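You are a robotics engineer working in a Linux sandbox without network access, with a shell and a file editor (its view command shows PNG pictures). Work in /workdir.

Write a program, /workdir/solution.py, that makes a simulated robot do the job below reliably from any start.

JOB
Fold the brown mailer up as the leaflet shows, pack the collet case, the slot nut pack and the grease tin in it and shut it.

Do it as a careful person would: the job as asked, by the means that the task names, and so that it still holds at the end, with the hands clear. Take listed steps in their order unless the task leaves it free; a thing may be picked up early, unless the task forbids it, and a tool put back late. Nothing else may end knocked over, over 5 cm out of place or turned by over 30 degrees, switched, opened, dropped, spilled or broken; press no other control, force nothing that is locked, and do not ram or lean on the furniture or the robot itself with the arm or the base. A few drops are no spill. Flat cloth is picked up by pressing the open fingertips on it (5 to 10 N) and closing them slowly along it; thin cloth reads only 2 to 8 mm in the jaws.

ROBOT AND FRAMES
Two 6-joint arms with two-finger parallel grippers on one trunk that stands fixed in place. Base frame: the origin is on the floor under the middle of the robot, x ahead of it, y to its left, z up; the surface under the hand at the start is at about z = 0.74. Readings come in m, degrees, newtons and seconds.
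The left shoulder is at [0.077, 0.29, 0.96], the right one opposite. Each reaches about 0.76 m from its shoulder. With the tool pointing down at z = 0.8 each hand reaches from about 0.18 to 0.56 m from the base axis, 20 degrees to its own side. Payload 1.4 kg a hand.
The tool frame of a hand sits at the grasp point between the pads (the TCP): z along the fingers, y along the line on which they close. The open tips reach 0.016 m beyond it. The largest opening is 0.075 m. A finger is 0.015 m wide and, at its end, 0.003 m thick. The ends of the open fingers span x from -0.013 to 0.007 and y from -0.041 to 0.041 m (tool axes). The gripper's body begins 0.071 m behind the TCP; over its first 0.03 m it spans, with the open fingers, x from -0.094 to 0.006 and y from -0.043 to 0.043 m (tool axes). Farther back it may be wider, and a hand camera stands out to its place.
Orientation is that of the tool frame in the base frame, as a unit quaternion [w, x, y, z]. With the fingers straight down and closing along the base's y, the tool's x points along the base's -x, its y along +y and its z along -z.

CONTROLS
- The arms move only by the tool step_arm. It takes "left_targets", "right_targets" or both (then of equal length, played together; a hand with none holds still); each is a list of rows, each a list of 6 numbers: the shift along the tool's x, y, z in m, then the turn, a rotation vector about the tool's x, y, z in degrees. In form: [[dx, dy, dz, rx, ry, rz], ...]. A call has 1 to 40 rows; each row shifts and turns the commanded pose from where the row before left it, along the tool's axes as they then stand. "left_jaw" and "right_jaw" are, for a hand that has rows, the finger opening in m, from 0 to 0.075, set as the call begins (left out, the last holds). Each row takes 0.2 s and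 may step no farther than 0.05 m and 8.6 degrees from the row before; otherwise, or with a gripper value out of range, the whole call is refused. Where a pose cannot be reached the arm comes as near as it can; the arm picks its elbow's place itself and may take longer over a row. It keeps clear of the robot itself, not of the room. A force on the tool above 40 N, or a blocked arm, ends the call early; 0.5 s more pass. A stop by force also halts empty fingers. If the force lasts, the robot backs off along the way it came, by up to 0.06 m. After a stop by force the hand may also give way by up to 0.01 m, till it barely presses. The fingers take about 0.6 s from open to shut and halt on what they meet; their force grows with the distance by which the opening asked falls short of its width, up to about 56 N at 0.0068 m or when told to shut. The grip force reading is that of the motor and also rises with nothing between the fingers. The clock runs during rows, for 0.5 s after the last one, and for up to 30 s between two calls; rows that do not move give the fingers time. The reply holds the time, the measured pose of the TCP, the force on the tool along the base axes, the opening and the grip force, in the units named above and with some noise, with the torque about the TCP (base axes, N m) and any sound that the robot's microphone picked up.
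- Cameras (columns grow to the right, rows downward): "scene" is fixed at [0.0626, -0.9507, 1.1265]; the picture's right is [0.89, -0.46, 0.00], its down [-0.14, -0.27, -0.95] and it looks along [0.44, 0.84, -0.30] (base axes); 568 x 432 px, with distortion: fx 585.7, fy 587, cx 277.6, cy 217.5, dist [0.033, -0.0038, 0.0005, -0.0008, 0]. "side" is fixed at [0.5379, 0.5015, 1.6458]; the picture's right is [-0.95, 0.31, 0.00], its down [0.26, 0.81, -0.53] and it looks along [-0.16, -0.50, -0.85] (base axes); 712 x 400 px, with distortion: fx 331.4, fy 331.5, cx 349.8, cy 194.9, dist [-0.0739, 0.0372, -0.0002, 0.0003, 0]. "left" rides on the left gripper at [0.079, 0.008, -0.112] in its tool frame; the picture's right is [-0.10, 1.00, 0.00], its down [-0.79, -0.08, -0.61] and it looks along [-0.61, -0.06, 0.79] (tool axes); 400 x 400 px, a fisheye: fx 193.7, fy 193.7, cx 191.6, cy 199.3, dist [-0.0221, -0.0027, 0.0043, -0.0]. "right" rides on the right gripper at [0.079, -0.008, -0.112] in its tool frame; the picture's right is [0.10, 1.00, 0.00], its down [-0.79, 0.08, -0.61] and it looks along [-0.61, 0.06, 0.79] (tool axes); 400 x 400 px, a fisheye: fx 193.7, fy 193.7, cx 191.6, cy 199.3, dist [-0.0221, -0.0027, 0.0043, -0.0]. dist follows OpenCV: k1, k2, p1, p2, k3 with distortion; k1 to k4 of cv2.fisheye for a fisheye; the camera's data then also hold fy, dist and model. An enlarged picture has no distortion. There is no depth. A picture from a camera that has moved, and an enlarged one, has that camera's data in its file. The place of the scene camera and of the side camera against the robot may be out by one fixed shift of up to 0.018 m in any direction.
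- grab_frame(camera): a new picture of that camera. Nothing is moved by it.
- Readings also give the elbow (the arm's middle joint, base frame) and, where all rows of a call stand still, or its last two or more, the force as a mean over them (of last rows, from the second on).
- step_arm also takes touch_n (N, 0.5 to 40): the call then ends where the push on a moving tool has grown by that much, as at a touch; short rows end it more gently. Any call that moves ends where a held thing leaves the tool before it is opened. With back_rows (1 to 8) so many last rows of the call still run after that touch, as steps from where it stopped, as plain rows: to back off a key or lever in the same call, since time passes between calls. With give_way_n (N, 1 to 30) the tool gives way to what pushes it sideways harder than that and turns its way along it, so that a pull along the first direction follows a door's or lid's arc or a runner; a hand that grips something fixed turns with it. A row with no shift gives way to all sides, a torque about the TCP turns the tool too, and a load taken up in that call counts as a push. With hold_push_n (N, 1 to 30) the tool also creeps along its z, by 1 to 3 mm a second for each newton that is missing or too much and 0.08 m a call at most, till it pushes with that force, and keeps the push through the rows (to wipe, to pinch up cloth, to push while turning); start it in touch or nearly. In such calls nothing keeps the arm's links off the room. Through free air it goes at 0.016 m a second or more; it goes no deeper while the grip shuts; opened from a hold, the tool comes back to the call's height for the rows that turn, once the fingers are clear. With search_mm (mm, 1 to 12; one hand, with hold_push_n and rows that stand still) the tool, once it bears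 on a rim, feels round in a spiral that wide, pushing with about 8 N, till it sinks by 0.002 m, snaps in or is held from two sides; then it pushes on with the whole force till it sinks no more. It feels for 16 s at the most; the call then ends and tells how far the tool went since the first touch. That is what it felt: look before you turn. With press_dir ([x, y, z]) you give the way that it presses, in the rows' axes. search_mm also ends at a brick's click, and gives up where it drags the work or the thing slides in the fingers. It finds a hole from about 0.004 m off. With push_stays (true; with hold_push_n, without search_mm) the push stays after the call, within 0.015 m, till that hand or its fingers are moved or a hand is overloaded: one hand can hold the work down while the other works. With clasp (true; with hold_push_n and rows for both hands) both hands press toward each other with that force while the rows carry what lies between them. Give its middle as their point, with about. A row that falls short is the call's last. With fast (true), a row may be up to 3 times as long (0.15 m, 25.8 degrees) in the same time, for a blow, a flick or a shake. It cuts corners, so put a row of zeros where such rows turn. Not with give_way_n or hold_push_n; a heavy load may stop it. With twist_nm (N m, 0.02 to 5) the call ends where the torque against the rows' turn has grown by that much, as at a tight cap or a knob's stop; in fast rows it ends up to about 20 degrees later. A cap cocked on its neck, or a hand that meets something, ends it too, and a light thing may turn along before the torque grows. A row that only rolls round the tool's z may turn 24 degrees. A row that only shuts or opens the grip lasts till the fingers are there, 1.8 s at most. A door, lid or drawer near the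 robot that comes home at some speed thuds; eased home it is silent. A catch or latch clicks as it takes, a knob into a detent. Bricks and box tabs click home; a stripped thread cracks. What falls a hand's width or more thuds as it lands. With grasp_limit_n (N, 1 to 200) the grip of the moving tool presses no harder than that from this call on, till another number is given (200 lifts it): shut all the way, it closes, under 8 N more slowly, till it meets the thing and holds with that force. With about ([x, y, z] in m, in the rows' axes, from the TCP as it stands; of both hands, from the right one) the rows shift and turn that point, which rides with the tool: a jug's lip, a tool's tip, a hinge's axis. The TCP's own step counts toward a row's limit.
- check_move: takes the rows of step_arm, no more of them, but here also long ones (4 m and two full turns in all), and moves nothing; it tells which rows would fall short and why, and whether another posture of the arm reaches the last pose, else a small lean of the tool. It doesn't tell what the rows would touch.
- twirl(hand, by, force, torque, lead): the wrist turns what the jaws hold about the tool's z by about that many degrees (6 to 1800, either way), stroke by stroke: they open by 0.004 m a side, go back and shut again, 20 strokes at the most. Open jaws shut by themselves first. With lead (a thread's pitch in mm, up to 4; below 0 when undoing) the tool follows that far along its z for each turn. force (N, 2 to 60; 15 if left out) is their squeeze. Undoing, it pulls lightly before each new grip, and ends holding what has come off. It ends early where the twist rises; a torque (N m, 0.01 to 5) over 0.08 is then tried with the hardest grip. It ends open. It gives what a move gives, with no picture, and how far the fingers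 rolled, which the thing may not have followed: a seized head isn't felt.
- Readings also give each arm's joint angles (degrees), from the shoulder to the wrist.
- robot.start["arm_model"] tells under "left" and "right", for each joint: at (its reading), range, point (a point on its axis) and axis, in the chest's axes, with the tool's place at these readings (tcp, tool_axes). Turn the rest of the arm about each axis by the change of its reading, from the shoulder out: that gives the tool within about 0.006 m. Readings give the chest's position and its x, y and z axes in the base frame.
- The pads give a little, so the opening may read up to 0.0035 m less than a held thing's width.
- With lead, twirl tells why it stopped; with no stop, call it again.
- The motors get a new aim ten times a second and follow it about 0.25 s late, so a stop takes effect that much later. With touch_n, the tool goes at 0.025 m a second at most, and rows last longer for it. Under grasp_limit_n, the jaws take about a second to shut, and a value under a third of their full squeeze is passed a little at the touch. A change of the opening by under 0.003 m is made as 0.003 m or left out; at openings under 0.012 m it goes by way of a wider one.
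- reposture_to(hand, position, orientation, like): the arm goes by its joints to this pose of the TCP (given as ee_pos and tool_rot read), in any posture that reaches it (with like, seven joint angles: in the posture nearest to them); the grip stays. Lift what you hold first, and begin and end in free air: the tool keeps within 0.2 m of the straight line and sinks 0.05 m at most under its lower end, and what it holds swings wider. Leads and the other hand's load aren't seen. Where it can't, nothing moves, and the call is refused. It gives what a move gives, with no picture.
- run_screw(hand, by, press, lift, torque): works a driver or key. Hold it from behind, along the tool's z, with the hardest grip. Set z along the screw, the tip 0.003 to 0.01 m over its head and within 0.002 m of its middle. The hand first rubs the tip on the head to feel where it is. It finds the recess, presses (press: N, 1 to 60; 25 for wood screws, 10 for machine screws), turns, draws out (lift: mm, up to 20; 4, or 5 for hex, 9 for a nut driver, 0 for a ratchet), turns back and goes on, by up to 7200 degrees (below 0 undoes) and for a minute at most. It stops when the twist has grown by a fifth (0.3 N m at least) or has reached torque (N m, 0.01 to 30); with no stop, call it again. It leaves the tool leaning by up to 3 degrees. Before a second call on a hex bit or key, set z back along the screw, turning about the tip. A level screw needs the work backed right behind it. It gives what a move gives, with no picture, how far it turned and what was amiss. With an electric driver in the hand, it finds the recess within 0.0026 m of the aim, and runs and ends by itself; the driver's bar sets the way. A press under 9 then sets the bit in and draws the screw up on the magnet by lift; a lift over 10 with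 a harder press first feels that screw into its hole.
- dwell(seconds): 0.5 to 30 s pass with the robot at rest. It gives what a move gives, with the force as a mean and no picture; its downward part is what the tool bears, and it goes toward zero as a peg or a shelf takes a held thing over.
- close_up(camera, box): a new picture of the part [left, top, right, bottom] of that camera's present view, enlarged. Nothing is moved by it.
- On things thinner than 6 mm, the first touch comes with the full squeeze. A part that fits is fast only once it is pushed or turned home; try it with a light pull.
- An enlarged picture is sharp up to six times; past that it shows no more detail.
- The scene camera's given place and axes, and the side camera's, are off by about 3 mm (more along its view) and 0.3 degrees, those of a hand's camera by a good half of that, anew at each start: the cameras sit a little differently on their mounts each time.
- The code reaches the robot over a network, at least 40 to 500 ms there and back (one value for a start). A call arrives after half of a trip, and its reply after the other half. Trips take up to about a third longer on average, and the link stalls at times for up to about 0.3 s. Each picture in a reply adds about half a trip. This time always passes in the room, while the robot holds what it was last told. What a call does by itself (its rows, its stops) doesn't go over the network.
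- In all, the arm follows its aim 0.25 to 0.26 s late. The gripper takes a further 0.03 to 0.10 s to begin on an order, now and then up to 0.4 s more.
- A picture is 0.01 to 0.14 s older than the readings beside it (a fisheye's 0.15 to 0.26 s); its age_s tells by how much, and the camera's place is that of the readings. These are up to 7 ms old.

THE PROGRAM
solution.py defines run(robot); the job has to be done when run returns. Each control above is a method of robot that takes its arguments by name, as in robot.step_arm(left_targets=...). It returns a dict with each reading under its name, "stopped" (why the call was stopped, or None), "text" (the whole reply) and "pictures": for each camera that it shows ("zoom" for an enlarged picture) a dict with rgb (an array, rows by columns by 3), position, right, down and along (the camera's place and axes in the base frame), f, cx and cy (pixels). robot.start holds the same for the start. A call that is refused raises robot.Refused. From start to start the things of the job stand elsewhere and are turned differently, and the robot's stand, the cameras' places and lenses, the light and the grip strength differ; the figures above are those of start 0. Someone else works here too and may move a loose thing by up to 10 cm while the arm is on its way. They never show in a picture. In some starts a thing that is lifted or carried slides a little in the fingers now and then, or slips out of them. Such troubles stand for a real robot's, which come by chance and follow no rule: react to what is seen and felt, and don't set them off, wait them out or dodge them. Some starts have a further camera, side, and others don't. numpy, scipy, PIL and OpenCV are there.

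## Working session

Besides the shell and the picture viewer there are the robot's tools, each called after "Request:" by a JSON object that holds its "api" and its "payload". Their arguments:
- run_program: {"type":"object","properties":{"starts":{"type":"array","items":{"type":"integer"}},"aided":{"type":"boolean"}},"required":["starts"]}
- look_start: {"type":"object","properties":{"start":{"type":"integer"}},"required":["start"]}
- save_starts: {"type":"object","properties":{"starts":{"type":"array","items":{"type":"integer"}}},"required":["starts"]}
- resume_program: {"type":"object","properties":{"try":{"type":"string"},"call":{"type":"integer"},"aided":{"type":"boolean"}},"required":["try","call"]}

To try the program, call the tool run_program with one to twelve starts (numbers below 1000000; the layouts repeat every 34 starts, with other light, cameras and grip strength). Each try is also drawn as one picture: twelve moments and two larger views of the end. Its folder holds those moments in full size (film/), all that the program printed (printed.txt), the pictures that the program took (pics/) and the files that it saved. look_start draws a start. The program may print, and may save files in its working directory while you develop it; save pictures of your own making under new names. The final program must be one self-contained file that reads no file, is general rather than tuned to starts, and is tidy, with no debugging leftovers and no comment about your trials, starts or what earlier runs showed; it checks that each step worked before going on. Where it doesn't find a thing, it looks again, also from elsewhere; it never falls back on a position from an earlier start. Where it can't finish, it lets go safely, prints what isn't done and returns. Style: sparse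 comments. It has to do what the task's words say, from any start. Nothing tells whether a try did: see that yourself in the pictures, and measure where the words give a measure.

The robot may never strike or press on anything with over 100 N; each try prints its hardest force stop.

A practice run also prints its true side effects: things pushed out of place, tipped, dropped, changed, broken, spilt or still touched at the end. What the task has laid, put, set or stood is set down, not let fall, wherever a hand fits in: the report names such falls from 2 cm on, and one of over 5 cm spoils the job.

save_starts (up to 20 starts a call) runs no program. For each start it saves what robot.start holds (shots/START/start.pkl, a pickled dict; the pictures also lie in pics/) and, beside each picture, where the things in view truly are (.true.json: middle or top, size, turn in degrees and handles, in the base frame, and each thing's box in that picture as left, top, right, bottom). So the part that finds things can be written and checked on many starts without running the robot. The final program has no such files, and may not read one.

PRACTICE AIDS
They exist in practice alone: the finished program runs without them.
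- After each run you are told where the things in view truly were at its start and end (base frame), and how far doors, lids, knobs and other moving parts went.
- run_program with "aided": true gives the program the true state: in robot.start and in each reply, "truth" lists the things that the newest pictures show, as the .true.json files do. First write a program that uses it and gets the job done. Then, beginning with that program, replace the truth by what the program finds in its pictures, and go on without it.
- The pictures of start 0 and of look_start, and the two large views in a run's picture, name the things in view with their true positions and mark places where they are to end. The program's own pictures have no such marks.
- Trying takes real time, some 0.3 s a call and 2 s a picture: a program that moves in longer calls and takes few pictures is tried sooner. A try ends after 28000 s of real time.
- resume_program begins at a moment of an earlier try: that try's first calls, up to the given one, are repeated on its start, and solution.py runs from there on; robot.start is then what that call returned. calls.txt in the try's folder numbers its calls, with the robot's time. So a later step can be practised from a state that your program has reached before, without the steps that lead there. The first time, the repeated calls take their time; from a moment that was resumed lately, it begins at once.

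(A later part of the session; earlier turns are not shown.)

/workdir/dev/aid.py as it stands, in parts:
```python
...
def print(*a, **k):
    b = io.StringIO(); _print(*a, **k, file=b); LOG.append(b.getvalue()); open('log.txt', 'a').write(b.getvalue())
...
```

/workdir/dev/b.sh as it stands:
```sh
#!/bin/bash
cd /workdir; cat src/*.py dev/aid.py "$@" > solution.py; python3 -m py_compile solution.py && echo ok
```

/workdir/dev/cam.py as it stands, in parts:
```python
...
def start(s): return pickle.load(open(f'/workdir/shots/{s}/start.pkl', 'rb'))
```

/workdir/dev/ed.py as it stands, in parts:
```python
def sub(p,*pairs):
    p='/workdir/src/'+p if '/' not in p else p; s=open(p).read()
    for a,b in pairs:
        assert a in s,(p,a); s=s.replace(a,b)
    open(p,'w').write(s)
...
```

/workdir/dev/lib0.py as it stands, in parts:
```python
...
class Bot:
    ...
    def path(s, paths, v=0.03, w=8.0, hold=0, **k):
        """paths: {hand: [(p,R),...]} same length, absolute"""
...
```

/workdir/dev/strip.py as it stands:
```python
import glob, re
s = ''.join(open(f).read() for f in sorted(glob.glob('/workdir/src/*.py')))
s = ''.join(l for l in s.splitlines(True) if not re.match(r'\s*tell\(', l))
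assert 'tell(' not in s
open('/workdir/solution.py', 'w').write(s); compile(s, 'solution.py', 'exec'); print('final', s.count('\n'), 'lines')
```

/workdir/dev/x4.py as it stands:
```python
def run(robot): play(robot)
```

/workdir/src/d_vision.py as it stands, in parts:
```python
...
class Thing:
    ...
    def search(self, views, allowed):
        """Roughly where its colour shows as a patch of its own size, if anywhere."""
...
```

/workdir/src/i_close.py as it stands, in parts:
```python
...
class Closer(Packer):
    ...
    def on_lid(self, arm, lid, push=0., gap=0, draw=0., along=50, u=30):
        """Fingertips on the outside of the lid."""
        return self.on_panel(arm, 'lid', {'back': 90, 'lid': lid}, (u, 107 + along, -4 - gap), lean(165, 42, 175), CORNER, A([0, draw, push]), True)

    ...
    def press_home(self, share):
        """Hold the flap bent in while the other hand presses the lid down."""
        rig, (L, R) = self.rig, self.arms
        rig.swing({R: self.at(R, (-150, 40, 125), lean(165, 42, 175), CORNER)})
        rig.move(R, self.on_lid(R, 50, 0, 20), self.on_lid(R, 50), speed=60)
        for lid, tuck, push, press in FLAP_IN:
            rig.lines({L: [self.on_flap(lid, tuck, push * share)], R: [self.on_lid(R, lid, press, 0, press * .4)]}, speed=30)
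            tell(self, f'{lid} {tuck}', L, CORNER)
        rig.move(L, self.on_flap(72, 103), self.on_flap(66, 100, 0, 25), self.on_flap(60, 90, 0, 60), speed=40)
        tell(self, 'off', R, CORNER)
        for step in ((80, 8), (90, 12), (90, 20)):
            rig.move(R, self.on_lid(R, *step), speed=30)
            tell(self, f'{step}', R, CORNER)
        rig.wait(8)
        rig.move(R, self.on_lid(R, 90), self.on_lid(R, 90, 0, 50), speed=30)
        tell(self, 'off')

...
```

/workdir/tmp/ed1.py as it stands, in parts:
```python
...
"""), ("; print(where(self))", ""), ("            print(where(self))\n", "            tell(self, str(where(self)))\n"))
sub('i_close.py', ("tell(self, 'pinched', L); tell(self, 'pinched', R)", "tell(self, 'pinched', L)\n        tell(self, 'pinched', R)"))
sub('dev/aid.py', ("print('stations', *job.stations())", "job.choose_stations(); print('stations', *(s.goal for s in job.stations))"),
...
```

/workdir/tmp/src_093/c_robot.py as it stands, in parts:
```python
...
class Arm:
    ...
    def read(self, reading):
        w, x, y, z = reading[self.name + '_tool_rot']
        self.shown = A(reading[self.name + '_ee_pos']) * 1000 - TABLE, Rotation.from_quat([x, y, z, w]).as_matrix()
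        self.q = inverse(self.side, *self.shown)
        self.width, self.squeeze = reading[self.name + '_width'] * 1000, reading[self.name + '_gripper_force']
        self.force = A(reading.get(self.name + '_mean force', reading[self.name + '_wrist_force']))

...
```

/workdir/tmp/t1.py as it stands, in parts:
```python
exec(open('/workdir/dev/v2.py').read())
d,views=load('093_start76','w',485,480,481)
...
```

```bash
cd /workdir; cat > tmp/e1.py <<'E'
import sys; sys.path.insert(0,'/workdir/dev')
from ed import *
sub('i_close.py', ("self.on_lid(R, lid, press, 0, press * .4)", "self.on_lid(R, lid, press * share, 0, 1)"))
E
python3 tmp/e1.py; cat src/i_close.py | sed -n 1,135p; python3 dev/strip.py
```

```text
# ---------------------------------------------------------------- shutting
ACROSS = aim(Rz(15) @ Ry(22) @ ALONG, A([0, -1, 0]))
# Tuck flap, push on it, draw along it.
FLAP_BEND = ((2, 3, 0), (12, 6.2, .8), (25, 6.5, .8), (40, 6.5, .5), (70, 6.2, 0), (82, 5.7, .6))
# Lid, tuck flap, push on the flap, push on the lid.
FLAP_IN = ((52, 86, 5.7, 3), (53, 102, 6, 4.5), (54, 118, 6.2, 5.5), (62, 116, 5.8, 6.5), (68, 110, 5.6, 6.5), (72, 105, 5.4, 6.5))


class Closer(Packer):
    def both(self, pose, *stages, **options):
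        return self.rig.lines({arm: [pose(arm, *stage) for stage in stages] for arm in self.arms}, **options)

    def on_lid(self, arm, lid, push=0., gap=0, draw=0., along=50, u=30):
        """Fingertips on the outside of the lid."""
        return self.on_panel(arm, 'lid', {'back': 90, 'lid': lid}, (u, 107 + along, -4 - gap), lean(165, 42, 175), CORNER, A([0, draw, push]), True)

    def on_flap(self, lid, tuck, push=0., gap=0, draw=0.):
        """The left fingertips on the outside of the tuck flap, as square to it as the wrist allows."""
        R = Rx(np.clip(lid + tuck - 90, -22, 42)) @ lean(180, np.interp(tuck, (0, 50), (36, 24)), 180)
        return self.on_panel(self.left, 'tuck', {'back': 90, 'lid': lid, 'tuck': tuck}, (-35, 246, -2.5 - gap + .5 * push), R, CORNER, A([0, draw, push]), True)

    def shim(self, arm, out=0, height=0, push=0):
        """Shut fingers laid across the top of a side wall, under the wing."""
        return self.at(arm, (-85 - out, -40, 59.5 + height), ACROSS, TIP - UP * 9, -push * UP)

    def approach_flap(self, lid, tuck):
        self.rig.swing({self.left: self.at(self.left, (-150, -10, 190), lean(172, 40, 180), CORNER)}, {self.left: 0})
        self.rig.move(self.left, self.on_flap(38, tuck / 2, 0, 22), self.on_flap(lid, tuck), speed=60, rest=0)

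    def raise_lid(self):
        """Lift a lid whose flap has stayed outside, with a finger under the flap, and bend the flap anew."""
        rig, (L, R), lid, tuck = self.rig, self.arms, self.angles['lid'], min(self.angles['tuck'], 60)

        def pose(lid, push=0., gap=0, out=0):
            return self.on_panel(L, 'tuck', {'back': 90, 'lid': lid, 'tuck': tuck}, (-40 - out, 243, 6 + gap), ACROSS, TIP - UP * 9, -push * UP, True)

        self.travel({L: pose(lid, 0, 6, 90), R: self.shim(R, 60, 30)}, {L: 0, R: 0})
        rig.move(R, self.shim(R, 12, 8), self.shim(R, 12), self.shim(R, 12, 0, 10), speed=30)
        rig.move(L, pose(lid, 0, 6), *(pose(a, 1) for a in np.linspace(lid, min(lid, 64), 2)), speed=60)
        tell(self, 'raised', L)
        rig.move(L, pose(66, 0, 4), pose(66, 0, 8, 100), speed=60)
        tell(self, 'off', L)
        self.approach_flap(50, tuck - 8)
        rig.move(L, *(self.on_flap(51, *stage) for stage in ((60, 2), (76, 4), (100, 5.5, 0, 1), (125, 5.5, 0, 1.5))), speed=35)
        tell(self, 'bent', L, CORNER)
        rig.wait(8)
        rig.move(L, self.on_flap(51, 105, 3), self.on_flap(51, 84, 1.5), speed=35)
        tell(self, 'bent', L, CORNER)
        rig.move(R, self.shim(R, 12), self.shim(R, 14, 4), self.shim(R, 50, 10), speed=40)

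    def tuck_wings(self):
        """Each hand pinches a wing, turns it in and tips the lid, which comes to rest on the right fingers."""
        rig, (L, R), back, start = self.rig, self.arms, self.angles['back'], self.angles['lid']

        def pose(arm, lid, wing, draw=0, out=0, aside=0, skew=54):
            way, wing = A([cos(skew), -sin(skew), 0]), max(wing, min(self.angles['wing' + END[arm.side]], 80))
            pose = self.on_panel(arm, 'wingL', {'back': back, 'lid': lid, 'wingL': wing}, (-108, 180, -aside) - unit((1, -1, 0)) * out, aim(way, A([0, -1, 0])))
            pose.push += self.axes @ Rx(lid) @ A([0, -.9, -.6]) * draw
            return pose

        def let_go(arm):
            rig.move(arm, pose(arm, 40, 87), jaw=18, rest=3)
            rig.move(arm, pose(arm, 39, 87, 0, 30, 0, 58), pose(arm, 25, 80, 0, 45, 50, 62), speed=60)

        self.travel({arm: pose(arm, start, 0, 0, 60) for arm in self.arms}, {arm: 36 for arm in self.arms})
        self.both(pose, (start, 0), speed=60)
        for arm in self.arms:
            rig.settle(arm)
        self.both(pose, (start, 0), jaws={arm: 0 for arm in self.arms}, rest=4)
        tell(self, 'pinched', L)
        tell(self, 'pinched', R)
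        self.both(pose, (min(start, 3), 30), (3, 60), (6, 91, .6), speed=60)
        tell(self, 'over', L)
        for arm in self.arms:
            self.still_pinched(arm)
        self.both(pose, (14, 91, 1), (41, 91, 1), speed=40)
        tell(self, 'tipped', L)
        rig.wait(4)
        rig.lines({R: [pose(R, 41, 90, 2)], L: [pose(L, 40, 88)]}, speed=40)
        let_go(L)
        self.approach_flap(38, 0)
        rig.lines({R: [pose(R, 41, 88)], L: [self.on_flap(41, 2, 1.8)]}, speed=25)
        let_go(R)
        tell(self, 'off', L, CORNER)
        rig.swing({R: self.shim(R, 70, 40)}, {R: 0})
        rig.move(R, self.shim(R, 30, 4), speed=60)
        rig.settle(R)
        rig.move(R, self.shim(R, 0, 3), self.shim(R), self.shim(R, 0, 0, 6), speed=30)
        tell(self, 'shim', R, TIP - UP * 9)

    def bend_flap(self):
        """Bend the flap while the lid rests on the right fingers, then draw these out."""
        rig, (L, R) = self.rig, self.arms
        for tuck, push, draw in FLAP_BEND:
            rig.move(L, self.on_flap(51, tuck, push, 0, draw), speed=35)
        rig.move(R, self.shim(R), self.shim(R, 5, 3), self.shim(R, 50, 10), speed=40)
        tell(self, 'unshim', L, CORNER)

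    def press_home(self, share):
        """Hold the flap bent in while the other hand presses the lid down."""
        rig, (L, R) = self.rig, self.arms
        rig.swing({R: self.at(R, (-150, 40, 125), lean(165, 42, 175), CORNER)})
        rig.move(R, self.on_lid(R, 50, 0, 20), self.on_lid(R, 50), speed=60)
        for lid, tuck, push, press in FLAP_IN:
            rig.lines({L: [self.on_flap(lid, tuck, push * share)], R: [self.on_lid(R, lid, press * share, 0, 1)]}, speed=30)
            tell(self, f'{lid} {tuck}', L, CORNER)
        rig.move(L, self.on_flap(72, 103), self.on_flap(66, 100, 0, 25), self.on_flap(60, 90, 0, 60), speed=40)
        tell(self, 'off', R, CORNER)
        for step in ((80, 8), (90, 12), (90, 20)):
            rig.move(R, self.on_lid(R, *step), speed=30)
            tell(self, f'{step}', R, CORNER)
        rig.wait(8)
        rig.move(R, self.on_lid(R, 90), self.on_lid(R, 90, 0, 50), speed=30)
        tell(self, 'off')

    def shut(self):
        def reached(*angles):
            expected.update(zip(('lid', 'tuck', 'wingL', 'wingR'), angles))

        def step():
            again = self.angles['lid'] > 35
            if again:
                reached((55, 15), (self.angles['tuck'], 10), (87, 4), (87, 4))
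                self.raise_lid()
            else:
                self.square_box()
                reached((20, 15), (0, 6), (50, 20), (50, 20))
                self.tuck_wings()
                reached((50, 15), (40, 20), (87, 4), (87, 4))
                self.bend_flap()
            reached((60, 20), (50, 20), (87, 4), (87, 4))
            self.press_home(.75 if again else 1)
            reached((90, 8), (90, 20), (90, 0), (90, 0))
final 1840 lines
```

Request:
{"api": "run_program", "payload": {"starts": [100]}}

```text
start 100: the program ran to its end; ended at 907 s after 415 calls; force stops 0; side effects: none; picture: runs/112_start100/film.png
truly, at the start (base frame, m): brown mailer middle [0.42, 0.022, 0.741], turned -68.0 degrees; collet case middle [0.411, -0.319, 0.75], turned 84.0 degrees; brown mailer inside top [0.424, 0.023, 0.743], turned -68.0 degrees; slot nut pack middle [0.32, -0.344, 0.751], turned 93.0 degrees; grease tin middle [0.485, 0.312, 0.749], turned 114.0 degrees; brown mailer right front ear middle [0.39, -0.113, 0.741], turned to -0.0 degrees (shut 90.0, open 0.0); brown mailer right inner wall middle [0.489, -0.144, 0.741], turned to 0.0 degrees (shut 90.0, open 0.0); brown mailer right wall top middle [0.478, -0.117, 0.741], turned to 0.0 degrees (shut 90.0, open 0.0); brown mailer right outer wall middle [0.466, -0.089, 0.741], turned to -0.0 degrees (shut 90.0, open 0.0); brown mailer front wall middle [0.346, -0.009, 0.741], turned to 0.0 degrees (shut 90.0, open 0.0); brown mailer right back ear middle [0.537, -0.053, 0.741], turned to 0.0 degrees (shut 90.0, open 0.0); brown mailer back wall middle [0.495, 0.053, 0.741], turned to -0.0 degrees (shut 90.0, open 0.0); brown mailer left front ear middle [0.304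, 0.097, 0.741], turned to -0.0 degrees (shut 90.0, open 0.0); brown mailer left inner wall middle [0.352, 0.187, 0.741], turned to 0.0 degrees (shut 90.0, open 0.0); leaflet middle [0.566, -0.476, 0.873], turned -88.0 degrees; brown mailer right lid wing middle [0.607, -0.011, 0.741], turned to 0.0 degrees (shut 90.0, open 0.0)
truly, at the end (base frame, m): brown mailer middle [0.398, 0.038, 0.741], turned -89.0 degrees; collet case middle [0.402, -0.014, 0.753], turned 2.0 degrees; brown mailer inside top [0.402, 0.038, 0.743], turned -89.0 degrees; slot nut pack middle [0.392, 0.082, 0.754], turned -177.0 degrees; grease tin middle [0.393, 0.034, 0.752], turned 113.0 degrees; brown mailer left wall top middle [0.396, 0.128, 0.795], turned to 79.6 degrees (shut 90.0, open 0.0); brown mailer right wall top middle [0.4, -0.053, 0.795], turned to 81.7 degrees (shut 90.0, open 0.0); brown mailer left back ear middle [0.426, 0.128, 0.766], turned to 89.5 degrees (shut 90.0, open 0.0); brown mailer right back ear middle [0.43, -0.052, 0.766], turned to 89.5 degrees (shut 90.0, open 0.0); brown mailer left outer wall middle [0.396, 0.131, 0.768], turned to 89.6 degrees (shut 90.0, open 0.0); brown mailer right outer wall middle [0.401, -0.056, 0.768], turned to 89.5 degrees (shut 90.0, open 0.0); brown mailer left lid wing middle [0.396, 0.12, 0.773], turned to 88.8 degrees (shut 90.0, open 0.0); brown mailer left inner wall middle [0.396, 0.124, 0.77], turned to 99.5 degrees (shut 90.0, open 0.0); brown mailer right lid wing middle [0.4, -0.045, 0.773], turned to 88.8 degrees (shut 90.0, open 0.0); brown mailer right inner wall middle [0.4, -0.049, 0.769], turned to 97.5 degrees (shut 90.0, open 0.0); brown mailer right front ear middle [0.37, -0.053, 0.767], turned to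 89.5 degrees (shut 90.0, open 0.0)
truly, parts that move: brown mailer right front ear turns from 90 (shut) to 0 (open) degrees: -0 at the start, -10 to 145.1 on the way, 89.5 at the end; brown mailer right inner wall turns from 90 (shut) to 0 (open) degrees: 0 at the start, -0.1 to 110.5 on the way, 97.5 at the end; brown mailer right wall top turns from 90 (shut) to 0 (open) degrees: 0 at the start, -0.2 to 98.4 on the way, 81.7 at the end; brown mailer right outer wall turns from 90 (shut) to 0 (open) degrees: -0 at the start, -0 to 90.4 on the way, 89.5 at the end; brown mailer front wall turns from 90 (shut) to 0 (open) degrees: 0 at the start, 0 to 139.5 on the way, 89 at the end; brown mailer right back ear turns from 90 (shut) to 0 (open) degrees: 0 at the start, -1.3 to 133.3 on the way, 89.5 at the end; brown mailer back wall turns from 90 (shut) to 0 (open) degrees: -0 at the start, -0 to 91.5 on the way, 91.4 at the end; brown mailer left front ear turns from 90 (shut) to 0 (open) degrees: -0 at the start, -6.2 to 144.7 on the way, 89.5 at the end
carrying the collet case: stopped in row 12 (right hand): the held thing left the tool; the commanded pose is now the measured one
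The mailer is folded, packed and shut.
```

View /workdir/runs/112_start100/film.png

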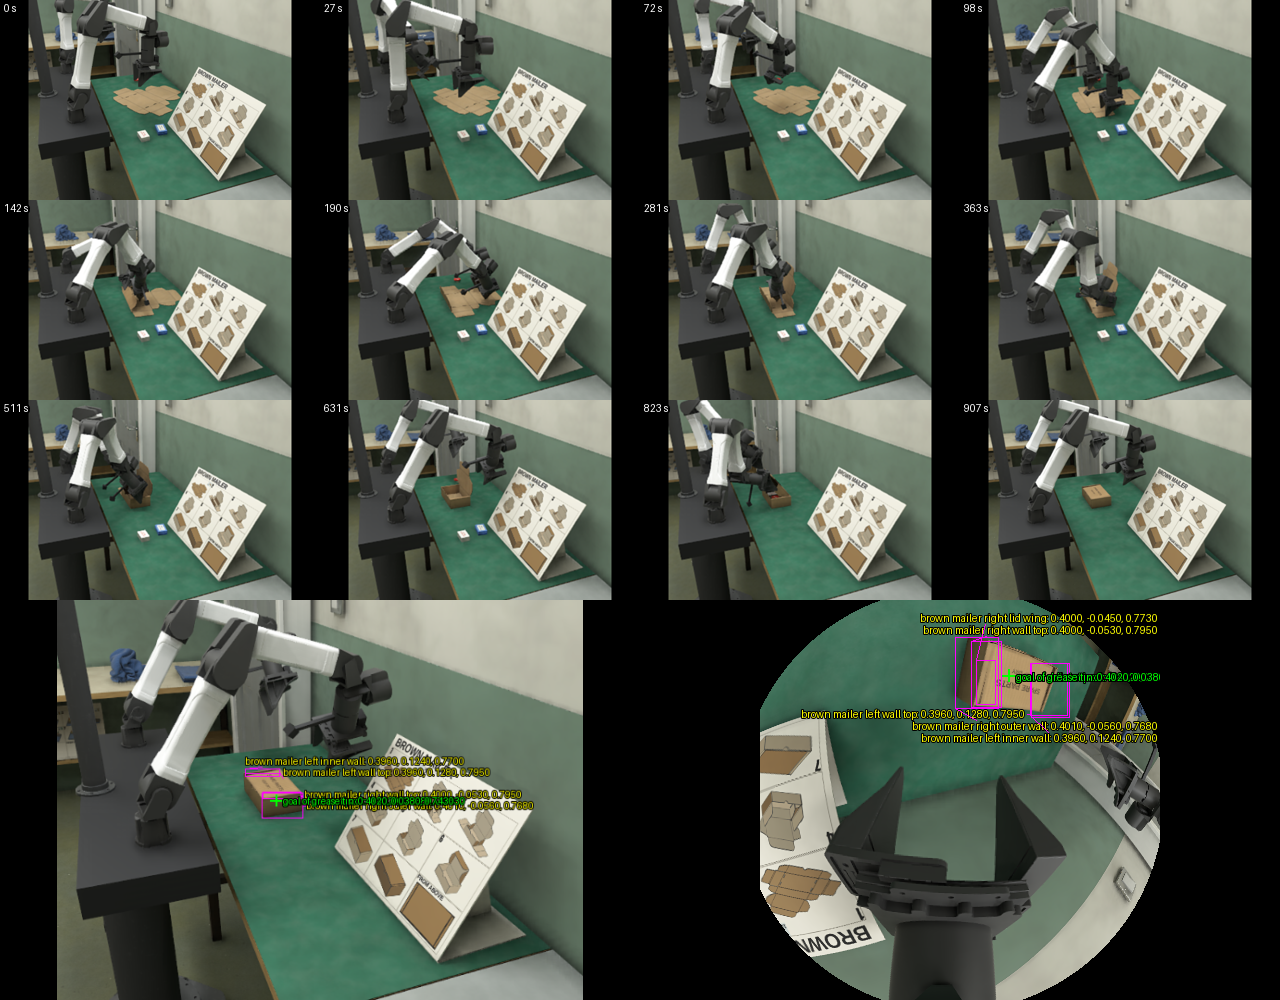

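```bash
cd /workdir; cp solution.py tmp/final_112.py; grep -n -B6 -A25 'left the tool' runs/112_start100/calls.txt | cut -c1-170 | head -60
```

```text
(no output)
```

```bash
cd /workdir; dev/b.sh dev/x4.py; cat > dev/sum.py <<'E'
import sys,glob,re
for f in sorted(glob.glob(f'/workdir/runs/{sys.argv[1]}_*/log.txt'), key=lambda f:int(re.search(r'start(\d+)',f)[1])):
    L=open(f).read().split('\n'); st={}; stage='-'; ev=[]
    for l in L:
        if '|' in l:
            for k,v in re.findall(r'(\w+)=(-?\d+)(?![/\d])',l.split('|')[1]): st[k]=int(v)
        m=re.match(r'== saved (\w) at call (\d+) t=(\d+)',l)
        if m: stage=m[1]; ev.append(f'{m[1]}{m[2]}')
        elif re.match(r'[a-zF].*: |FAILED|too many',l): ev.append('<'+re.sub(r'stopped in row \d+ ','',l)[:85]+'>')
        elif 'passed its limit' in l: ev.append('<'+re.sub(r'.*?(\[\d+\]).*(left|right).*at (\d+ N).*',r'\1 \2 \3',l)+'>')
    print(f.split('/')[3][4:], f"lid={st.get('lid')} tuck={st.get('tuck')}", ' '.join(ev))
E
```

```text
ok
```

Request:
{"api": "run_program", "payload": {"starts": [102,103,104,106,107,108,109,110,124,127,130,133], "aided": true}}

```text
start 102: the program ran to its end; ended at 332 s after 194 calls; force stops 2, the hardest at 45 N; side effects: none; picture: runs/113_start102/film.png
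truly, at the start (base frame, m): brown mailer middle [0.486, 0.077, 0.741], turned 42.0 degrees; collet case middle [0.41, -0.392, 0.75], turned -61.0 degrees; brown mailer inside top [0.484, 0.08, 0.743], turned 42.0 degrees; slot nut pack middle [0.381, -0.187, 0.751], turned 89.0 degrees; grease tin middle [0.581, 0.349, 0.749], turned -111.0 degrees; brown mailer left inner wall middle [0.354, -0.043, 0.741], turned to 0.0 degrees (shut 90.0, open 0.0); brown mailer left wall top middle [0.375, -0.024, 0.741], turned to 0.0 degrees (shut 90.0, open 0.0); brown mailer left outer wall middle [0.398, -0.004, 0.741], turned to -0.0 degrees (shut 90.0, open 0.0); brown mailer left front ear middle [0.456, -0.058, 0.741], turned to -0.0 degrees (shut 90.0, open 0.0); brown mailer left back ear middle [0.349, 0.059, 0.741], turned to 0.0 degrees (shut 90.0, open 0.0); brown mailer left lid wing middle [0.303, 0.128, 0.741], turned to 0.0 degrees (shut 90.0, open 0.0); brown mailer front wall middle [0.54, 0.018, 0.741], turned to 0.0 degrees (shut 90.0, open 0.0); brown mailer tuck flap middle [0.328, 0.251, 0.741], turned to -0.0 degrees (shut 90.0, open 0.0); brown mailer back wall middle [0.432, 0.137, 0.741], turned to -0.0 degrees (shut 90.0, open 0.0); brown mailer right lid wing middle [0.453, 0.264, 0.741], turned to 0.0 degrees (shut 90.0, open 0.0); brown mailer lid middle [0.379, 0.195, 0.741], turned to -0.0 degrees (shut 90.0, open 0.0)
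truly, at the end (base frame, m): brown mailer middle [0.377, 0.052, 0.741], turned -88.0 degrees; collet case middle [0.41, -0.392, 0.75], turned -61.0 degrees; brown mailer inside top [0.381, 0.052, 0.743], turned -88.0 degrees; slot nut pack middle [0.35, -0.299, 0.751], turned 1.0 degrees; grease tin middle [0.581, 0.349, 0.749], turned -111.0 degrees; brown mailer left inner wall middle [0.371, 0.231, 0.742], turned to -0.0 degrees (shut 90.0, open 0.0); brown mailer right inner wall middle [0.383, -0.127, 0.743], turned to 0.1 degrees (shut 90.0, open 0.0); brown mailer left wall top middle [0.372, 0.201, 0.742], turned to 0.0 degrees (shut 90.0, open 0.0); brown mailer right wall top middle [0.382, -0.098, 0.742], turned to 0.1 degrees (shut 90.0, open 0.0); brown mailer left back ear middle [0.452, 0.168, 0.742], turned to 0.2 degrees (shut 90.0, open 0.0); brown mailer right back ear middle [0.46, -0.059, 0.742], turned to 1.2 degrees (shut 90.0, open 0.0); brown mailer left outer wall middle [0.373, 0.172, 0.742], turned to 0.0 degrees (shut 90.0, open 0.0); brown mailer right outer wall middle [0.381, -0.068, 0.742], turned to 0.9 degrees (shut 90.0, open 0.0); brown mailer right lid wing middle [0.541, -0.044, 0.742], turned to 1.2 degrees (shut 90.0, open 0.0); brown mailer left lid wing middle [0.534, 0.158, 0.742], turned to -0.0 degrees (shut 90.0, open 0.0); brown mailer left front ear middle [0.294, 0.161, 0.749], turned to 17.0 degrees (shut 90.0, open 0.0)
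truly, parts that move: brown mailer left inner wall turns from 90 (shut) to 0 (open) degrees: 0 at the start, 0 to 0 on the way, -0 at the end; brown mailer left wall top turns from 90 (shut) to 0 (open) degrees: 0 at the start, 0 to 0 on the way, 0 at the end; brown mailer left outer wall turns from 90 (shut) to 0 (open) degrees: -0 at the start, -0.1 to 0.2 on the way, 0 at the end; brown mailer left front ear turns from 90 (shut) to 0 (open) degrees: -0 at the start, -0 to 38.9 on the way, 17 at the end; brown mailer left back ear turns from 90 (shut) to 0 (open) degrees: 0 at the start, 0 to 0.2 on the way, 0.2 at the end; brown mailer left lid wing turns from 90 (shut) to 0 (open) degrees: 0 at the start, -0.4 to 0 on the way, -0 at the end; brown mailer front wall turns from 90 (shut) to 0 (open) degrees: 0 at the start, 0 to 9.5 on the way, 0.6 at the end; brown mailer tuck flap turns from 90 (shut) to 0 (open) degrees: -0 at the start, -0 to -0 on the way, -0 at the end
[194] seen [380.5  36.7 -90.4] err [  3.5 -15.3  -2.3] front=1/11
FAILED Trouble('raising the front wall failed') [('fold_front', 1660), ('attempt', 933)]
[194]  | 377,52 y-88.1 t0 feL=17

start 103: the program ran to its end; ended at 972 s after 469 calls; force stops 2, the hardest at 40 N; side effects: none; picture: runs/113_start103/film.png
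truly, at the start (base frame, m): brown mailer middle [0.347, -0.02, 0.741], turned -66.0 degrees; collet case middle [0.295, -0.468, 0.75], turned 141.0 degrees; brown mailer inside top [0.351, -0.019, 0.743], turned -66.0 degrees; slot nut pack middle [0.256, -0.348, 0.751], turned 100.0 degrees; grease tin middle [0.246, 0.261, 0.749], turned -39.0 degrees; brown mailer left front ear middle [0.229, 0.051, 0.741], turned to -0.0 degrees (shut 90.0, open 0.0); brown mailer left outer wall middle [0.298, 0.089, 0.741], turned to -0.0 degrees (shut 90.0, open 0.0); brown mailer front wall middle [0.274, -0.053, 0.741], turned to 0.0 degrees (shut 90.0, open 0.0); brown mailer left wall top middle [0.286, 0.117, 0.741], turned to 0.0 degrees (shut 90.0, open 0.0); brown mailer left inner wall middle [0.274, 0.143, 0.741], turned to 0.0 degrees (shut 90.0, open 0.0); brown mailer left back ear middle [0.373, 0.115, 0.741], turned to 0.0 degrees (shut 90.0, open 0.0); brown mailer back wall middle [0.421, 0.012, 0.741], turned to -0.0 degrees (shut 90.0, open 0.0); brown mailer right inner wall middle [0.42, -0.184, 0.741], turned to 0.0 degrees (shut 90.0, open 0.0); brown mailer right front ear middle [0.321, -0.156, 0.741], turned to -0.0 degrees (shut 90.0, open 0.0); brown mailer right wall top middle [0.408, -0.157, 0.741], turned to 0.0 degrees (shut 90.0, open 0.0); brown mailer right outer wall middle [0.396, -0.13, 0.741], turned to -0.0 degrees (shut 90.0, open 0.0)
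truly, at the end (base frame, m): brown mailer middle [0.404, 0.031, 0.741], turned -90.0 degrees; collet case middle [0.399, -0.02, 0.753], turned 178.0 degrees; slot nut pack middle [0.397, 0.078, 0.754], turned -180.0 degrees; grease tin middle [0.396, 0.024, 0.752], turned 39.0 degrees; brown mailer right wall top middle [0.404, -0.059, 0.795], turned to 82.7 degrees (shut 90.0, open 0.0); brown mailer left wall top middle [0.403, 0.121, 0.795], turned to 80.7 degrees (shut 90.0, open 0.0); brown mailer right back ear middle [0.434, -0.059, 0.766], turned to 89.5 degrees (shut 90.0, open 0.0); brown mailer left back ear middle [0.433, 0.121, 0.766], turned to 89.5 degrees (shut 90.0, open 0.0); brown mailer right outer wall middle [0.404, -0.062, 0.768], turned to 89.5 degrees (shut 90.0, open 0.0); brown mailer left outer wall middle [0.403, 0.125, 0.768], turned to 89.5 degrees (shut 90.0, open 0.0); brown mailer right lid wing middle [0.404, -0.051, 0.773], turned to 88.8 degrees (shut 90.0, open 0.0); brown mailer right inner wall middle [0.404, -0.055, 0.769], turned to 96.4 degrees (shut 90.0, open 0.0); brown mailer left lid wing middle [0.403, 0.113, 0.773], turned to 88.8 degrees (shut 90.0, open 0.0); brown mailer left inner wall middle [0.403, 0.117, 0.77], turned to 98.4 degrees (shut 90.0, open 0.0); brown mailer right front ear middle [0.373, -0.059, 0.767], turned to 89.5 degrees (shut 90.0, open 0.0); brown mailer left front ear middle [0.372, 0.121, 0.767], turned to 89.5 degrees (shut 90.0, open 0.0)
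truly, parts that move: brown mailer left front ear turns from 90 (shut) to 0 (open) degrees: -0 at the start, -3.2 to 142.1 on the way, 89.5 at the end; brown mailer left outer wall turns from 90 (shut) to 0 (open) degrees: -0 at the start, -0.1 to 90.4 on the way, 89.5 at the end; brown mailer front wall turns from 90 (shut) to 0 (open) degrees: 0 at the start, 0 to 139.3 on the way, 89.1 at the end; brown mailer left wall top turns from 90 (shut) to 0 (open) degrees: 0 at the start, -0.1 to 98.4 on the way, 80.7 at the end; brown mailer left inner wall turns from 90 (shut) to 0 (open) degrees: 0 at the start, -0.1 to 110.8 on the way, 98.4 at the end; brown mailer left back ear turns from 90 (shut) to 0 (open) degrees: 0 at the start, -3.8 to 132.1 on the way, 89.5 at the end; brown mailer back wall turns from 90 (shut) to 0 (open) degrees: -0 at the start, -0 to 91.5 on the way, 91.4 at the end; brown mailer right inner wall turns from 90 (shut) to 0 (open) degrees: 0 at the start, 0 to 110.8 on the way, 96.4 at the end
[466] off | 404,31 y-89.5 t0 
[469] seen [396.3  34.7 -89.5] err [-7.7  3.7  0.2] lid=91/83 topR=83/79 innerR=96/100
== saved z at call 469 t=971

start 104: the program ran to its end; ended at 902 s after 435 calls; force stops 0; side effects: none; picture: runs/113_start104/film.png
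truly, at the start (base frame, m): brown mailer middle [0.283, -0.072, 0.741], turned -112.0 degrees; collet case middle [0.224, -0.449, 0.75], turned -112.0 degrees; brown mailer inside top [0.287, -0.074, 0.743], turned -112.0 degrees; slot nut pack middle [0.312, -0.319, 0.751], turned -54.0 degrees; grease tin middle [0.291, 0.329, 0.749], turned 121.0 degrees; brown mailer front wall middle [0.209, -0.042, 0.741], turned to 0.0 degrees (shut 90.0, open 0.0); brown mailer left outer wall middle [0.328, 0.039, 0.741], turned to -0.0 degrees (shut 90.0, open 0.0); brown mailer left front ear middle [0.252, 0.063, 0.741], turned to -0.0 degrees (shut 90.0, open 0.0); brown mailer right back ear middle [0.315, -0.207, 0.741], turned to 0.0 degrees (shut 90.0, open 0.0); brown mailer left wall top middle [0.339, 0.067, 0.741], turned to 0.0 degrees (shut 90.0, open 0.0); brown mailer right inner wall middle [0.217, -0.238, 0.741], turned to 0.0 degrees (shut 90.0, open 0.0); brown mailer back wall middle [0.358, -0.102, 0.741], turned to -0.0 degrees (shut 90.0, open 0.0); brown mailer right lid wing middle [0.395, -0.226, 0.741], turned to 0.0 degrees (shut 90.0, open 0.0); brown mailer left back ear middle [0.399, 0.004, 0.741], turned to 0.0 degrees (shut 90.0, open 0.0); brown mailer right wall top middle [0.227, -0.211, 0.741], turned to 0.0 degrees (shut 90.0, open 0.0); brown mailer left inner wall middle [0.35, 0.094, 0.741], turned to 0.0 degrees (shut 90.0, open 0.0)
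truly, at the end (base frame, m): brown mailer middle [0.406, 0.041, 0.741], turned -90.0 degrees; collet case middle [0.402, -0.012, 0.753], turned 0.0 degrees; brown mailer inside top [0.41, 0.041, 0.743], turned -90.0 degrees; slot nut pack middle [0.398, 0.096, 0.754], turned -5.0 degrees; grease tin middle [0.396, 0.044, 0.752], turned -179.0 degrees; brown mailer left wall top middle [0.405, 0.132, 0.795], turned to 80.8 degrees (shut 90.0, open 0.0); brown mailer right wall top middle [0.406, -0.049, 0.795], turned to 83.3 degrees (shut 90.0, open 0.0); brown mailer left back ear middle [0.435, 0.132, 0.766], turned to 89.5 degrees (shut 90.0, open 0.0); brown mailer right back ear middle [0.436, -0.049, 0.766], turned to 89.5 degrees (shut 90.0, open 0.0); brown mailer left outer wall middle [0.405, 0.135, 0.768], turned to 89.5 degrees (shut 90.0, open 0.0); brown mailer right outer wall middle [0.406, -0.052, 0.768], turned to 89.5 degrees (shut 90.0, open 0.0); brown mailer left lid wing middle [0.405, 0.124, 0.773], turned to 88.8 degrees (shut 90.0, open 0.0); brown mailer left inner wall middle [0.405, 0.128, 0.77], turned to 98.3 degrees (shut 90.0, open 0.0); brown mailer right lid wing middle [0.406, -0.041, 0.773], turned to 88.8 degrees (shut 90.0, open 0.0); brown mailer right inner wall middle [0.406, -0.045, 0.769], turned to 95.9 degrees (shut 90.0, open 0.0); brown mailer left front ear middle [0.374, 0.131, 0.767], turned to 89.5 degrees (shut 90.0, open 0.0)
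truly, parts that move: brown mailer front wall turns from 90 (shut) to 0 (open) degrees: 0 at the start, 0 to 138.1 on the way, 89 at the end; brown mailer left outer wall turns from 90 (shut) to 0 (open) degrees: -0 at the start, -0.1 to 90.5 on the way, 89.5 at the end; brown mailer left front ear turns from 90 (shut) to 0 (open) degrees: -0 at the start, -0.9 to 143.8 on the way, 89.5 at the end; brown mailer right back ear turns from 90 (shut) to 0 (open) degrees: 0 at the start, -0.9 to 132 on the way, 89.5 at the end; brown mailer left wall top turns from 90 (shut) to 0 (open) degrees: 0 at the start, -0.2 to 98 on the way, 80.8 at the end; brown mailer right inner wall turns from 90 (shut) to 0 (open) degrees: 0 at the start, 0 to 111.2 on the way, 95.9 at the end; brown mailer back wall turns from 90 (shut) to 0 (open) degrees: -0 at the start, -0 to 91.5 on the way, 91.4 at the end; brown mailer right lid wing turns from 90 (shut) to 0 (open) degrees: 0 at the start, 0 to 90.2 on the way, 88.8 at the end
[432] off | 406,41 y-89.5 t0 
[435] seen [397.2  35.9 -90.7] err [-8.8 -5.1 -1. ] lid=91/83 beR=90/85 innerR=96/99
== saved z at call 435 t=901

start 106: the program ran to its end; ended at 1142 s after 511 calls; force stops 1, the hardest at 40 N; side effects: none; picture: runs/113_start106/film.png
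truly, at the start (base frame, m): brown mailer middle [0.405, 0.03, 0.741], turned 28.0 degrees; collet case middle [0.373, -0.226, 0.75], turned 2.0 degrees; brown mailer inside top [0.403, 0.033, 0.743], turned 28.0 degrees; slot nut pack middle [0.225, -0.219, 0.751], turned 157.0 degrees; grease tin middle [0.267, 0.38, 0.749], turned -174.0 degrees; brown mailer lid middle [0.33, 0.17, 0.741], turned to -0.0 degrees (shut 90.0, open 0.0); brown mailer left front ear middle [0.342, -0.093, 0.741], turned to -0.0 degrees (shut 90.0, open 0.0); brown mailer tuck flap middle [0.294, 0.237, 0.741], turned to -0.0 degrees (shut 90.0, open 0.0); brown mailer right lid wing middle [0.419, 0.219, 0.741], turned to 0.0 degrees (shut 90.0, open 0.0); brown mailer left wall top middle [0.272, -0.041, 0.741], turned to 0.0 degrees (shut 90.0, open 0.0); brown mailer back wall middle [0.367, 0.101, 0.741], turned to -0.0 degrees (shut 90.0, open 0.0); brown mailer left inner wall middle [0.246, -0.054, 0.741], turned to 0.0 degrees (shut 90.0, open 0.0); brown mailer left outer wall middle [0.299, -0.027, 0.741], turned to -0.0 degrees (shut 90.0, open 0.0); brown mailer right back ear middle [0.468, 0.153, 0.741], turned to 0.0 degrees (shut 90.0, open 0.0); brown mailer left lid wing middle [0.24, 0.124, 0.741], turned to 0.0 degrees (shut 90.0, open 0.0); brown mailer front wall middle [0.442, -0.041, 0.741], turned to 0.0 degrees (shut 90.0, open 0.0)
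truly, at the end (base frame, m): brown mailer middle [0.408, 0.031, 0.741], turned -92.0 degrees; collet case middle [0.402, -0.019, 0.753], turned -2.0 degrees; brown mailer inside top [0.412, 0.031, 0.743], turned -92.0 degrees; slot nut pack middle [0.405, 0.089, 0.754], turned 170.0 degrees; grease tin middle [0.393, 0.035, 0.752], turned 104.0 degrees; brown mailer right wall top middle [0.406, -0.059, 0.795], turned to 84.3 degrees (shut 90.0, open 0.0); brown mailer left wall top middle [0.41, 0.121, 0.795], turned to 81.5 degrees (shut 90.0, open 0.0); brown mailer left back ear middle [0.44, 0.12, 0.766], turned to 89.5 degrees (shut 90.0, open 0.0); brown mailer right outer wall middle [0.405, -0.063, 0.768], turned to 89.5 degrees (shut 90.0, open 0.0); brown mailer left outer wall middle [0.41, 0.124, 0.768], turned to 89.5 degrees (shut 90.0, open 0.0); brown mailer right lid wing middle [0.406, -0.052, 0.773], turned to 88.8 degrees (shut 90.0, open 0.0); brown mailer right inner wall middle [0.406, -0.056, 0.769], turned to 94.9 degrees (shut 90.0, open 0.0); brown mailer left lid wing middle [0.41, 0.113, 0.773], turned to 88.8 degrees (shut 90.0, open 0.0); brown mailer left inner wall middle [0.41, 0.117, 0.769], turned to 97.6 degrees (shut 90.0, open 0.0); brown mailer right front ear middle [0.375, -0.058, 0.767], turned to 89.5 degrees (shut 90.0, open 0.0); brown mailer left front ear middle [0.379, 0.122, 0.767], turned to 89.5 degrees (shut 90.0, open 0.0)
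truly, parts that move: brown mailer lid turns from 90 (shut) to 0 (open) degrees: -0 at the start, -1 to 91.1 on the way, 91.1 at the end; brown mailer left front ear turns from 90 (shut) to 0 (open) degrees: -0 at the start, -1.8 to 145.4 on the way, 89.5 at the end; brown mailer tuck flap turns from 90 (shut) to 0 (open) degrees: -0 at the start, -0 to 123.2 on the way, 88.4 at the end; brown mailer right lid wing turns from 90 (shut) to 0 (open) degrees: 0 at the start, 0 to 89.3 on the way, 88.8 at the end; brown mailer left wall top turns from 90 (shut) to 0 (open) degrees: 0 at the start, -0.3 to 98.8 on the way, 81.5 at the end; brown mailer back wall turns from 90 (shut) to 0 (open) degrees: -0 at the start, -0 to 91.5 on the way, 91.4 at the end; brown mailer left inner wall turns from 90 (shut) to 0 (open) degrees: 0 at the start, -0.2 to 109.5 on the way, 97.6 at the end; brown mailer left outer wall turns from 90 (shut) to 0 (open) degrees: -0 at the start, -0 to 90.4 on the way, 89.5 at the end
[511] fit 0.008 | 408,31 y-91.5 t0 
[511] seen [395.   37.5 -90.8] err [-13.    6.5   0.8] lid=91/84 topL=82/78 topR=84/77 innerR=95/100
== saved z at call 511 t=1141

start 107: the program ran to its end; ended at 938 s after 471 calls; force stops 0; side effects: none; picture: runs/113_start107/film.png
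truly, at the start (base frame, m): brown mailer middle [0.312, 0.102, 0.741], turned -85.0 degrees; collet case middle [0.511, -0.063, 0.75], turned 64.0 degrees; brown mailer inside top [0.316, 0.103, 0.743], turned -85.0 degrees; slot nut pack middle [0.349, -0.186, 0.751], turned -162.0 degrees; grease tin middle [0.267, 0.401, 0.749], turned 10.0 degrees; brown mailer right front ear middle [0.243, -0.018, 0.741], turned to -0.0 degrees (shut 90.0, open 0.0); brown mailer right wall top middle [0.325, -0.047, 0.741], turned to 0.0 degrees (shut 90.0, open 0.0); brown mailer right inner wall middle [0.327, -0.076, 0.741], turned to 0.0 degrees (shut 90.0, open 0.0); brown mailer right outer wall middle [0.322, -0.017, 0.741], turned to -0.0 degrees (shut 90.0, open 0.0); brown mailer left wall top middle [0.299, 0.251, 0.741], turned to 0.0 degrees (shut 90.0, open 0.0); brown mailer left outer wall middle [0.302, 0.222, 0.741], turned to -0.0 degrees (shut 90.0, open 0.0); brown mailer left inner wall middle [0.297, 0.281, 0.741], turned to 0.0 degrees (shut 90.0, open 0.0); brown mailer left back ear middle [0.381, 0.222, 0.741], turned to 0.0 degrees (shut 90.0, open 0.0); brown mailer left front ear middle [0.223, 0.208, 0.741], turned to -0.0 degrees (shut 90.0, open 0.0); brown mailer right back ear middle [0.4, -0.004, 0.741], turned to 0.0 degrees (shut 90.0, open 0.0); brown mailer front wall middle [0.232, 0.095, 0.741], turned to 0.0 degrees (shut 90.0, open 0.0)
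truly, at the end (base frame, m): brown mailer middle [0.4, 0.03, 0.741], turned -89.0 degrees; collet case middle [0.398, -0.024, 0.753], turned 1.0 degrees; brown mailer inside top [0.404, 0.03, 0.743], turned -89.0 degrees; slot nut pack middle [0.395, 0.085, 0.754], turned 175.0 degrees; grease tin middle [0.389, 0.03, 0.752], turned -60.0 degrees; brown mailer right wall top middle [0.401, -0.06, 0.795], turned to 82.8 degrees (shut 90.0, open 0.0); brown mailer left wall top middle [0.399, 0.12, 0.795], turned to 81.0 degrees (shut 90.0, open 0.0); brown mailer right back ear middle [0.431, -0.06, 0.766], turned to 89.5 degrees (shut 90.0, open 0.0); brown mailer right outer wall middle [0.401, -0.064, 0.768], turned to 89.5 degrees (shut 90.0, open 0.0); brown mailer left back ear middle [0.429, 0.12, 0.766], turned to 89.5 degrees (shut 90.0, open 0.0); brown mailer right lid wing middle [0.401, -0.053, 0.773], turned to 88.7 degrees (shut 90.0, open 0.0); brown mailer right inner wall middle [0.401, -0.057, 0.769], turned to 96.4 degrees (shut 90.0, open 0.0); brown mailer left outer wall middle [0.399, 0.123, 0.768], turned to 89.5 degrees (shut 90.0, open 0.0); brown mailer left lid wing middle [0.399, 0.112, 0.773], turned to 88.8 degrees (shut 90.0, open 0.0); brown mailer left inner wall middle [0.399, 0.116, 0.77], turned to 98.2 degrees (shut 90.0, open 0.0); leaflet middle [0.564, -0.357, 0.873], turned -97.0 degrees
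truly, parts that move: brown mailer right front ear turns from 90 (shut) to 0 (open) degrees: -0 at the start, -10.3 to 143.8 on the way, 89.5 at the end; brown mailer right wall top turns from 90 (shut) to 0 (open) degrees: 0 at the start, -0.6 to 98 on the way, 82.8 at the end; brown mailer right inner wall turns from 90 (shut) to 0 (open) degrees: 0 at the start, -0.4 to 112.2 on the way, 96.4 at the end; brown mailer right outer wall turns from 90 (shut) to 0 (open) degrees: -0 at the start, -0 to 90.5 on the way, 89.5 at the end; brown mailer left wall top turns from 90 (shut) to 0 (open) degrees: 0 at the start, -0.6 to 98 on the way, 81 at the end; brown mailer left outer wall turns from 90 (shut) to 0 (open) degrees: -0 at the start, -0.1 to 90.4 on the way, 89.5 at the end; brown mailer left inner wall turns from 90 (shut) to 0 (open) degrees: 0 at the start, -0.5 to 110 on the way, 98.2 at the end; brown mailer left back ear turns from 90 (shut) to 0 (open) degrees: 0 at the start, -5.4 to 133.6 on the way, 89.5 at the end
[468] off | 400,30 y-89.4 t0 
[471] seen [395.7  33.  -88.7] err [-4.3  3.   0.7] lid=91/83 topR=83/80 innerR=96/100
== saved z at call 471 t=938

start 108: the program ran to its end; ended at 947 s after 446 calls; force stops 1, the hardest at 40 N; side effects: none; picture: runs/113_start108/film.png
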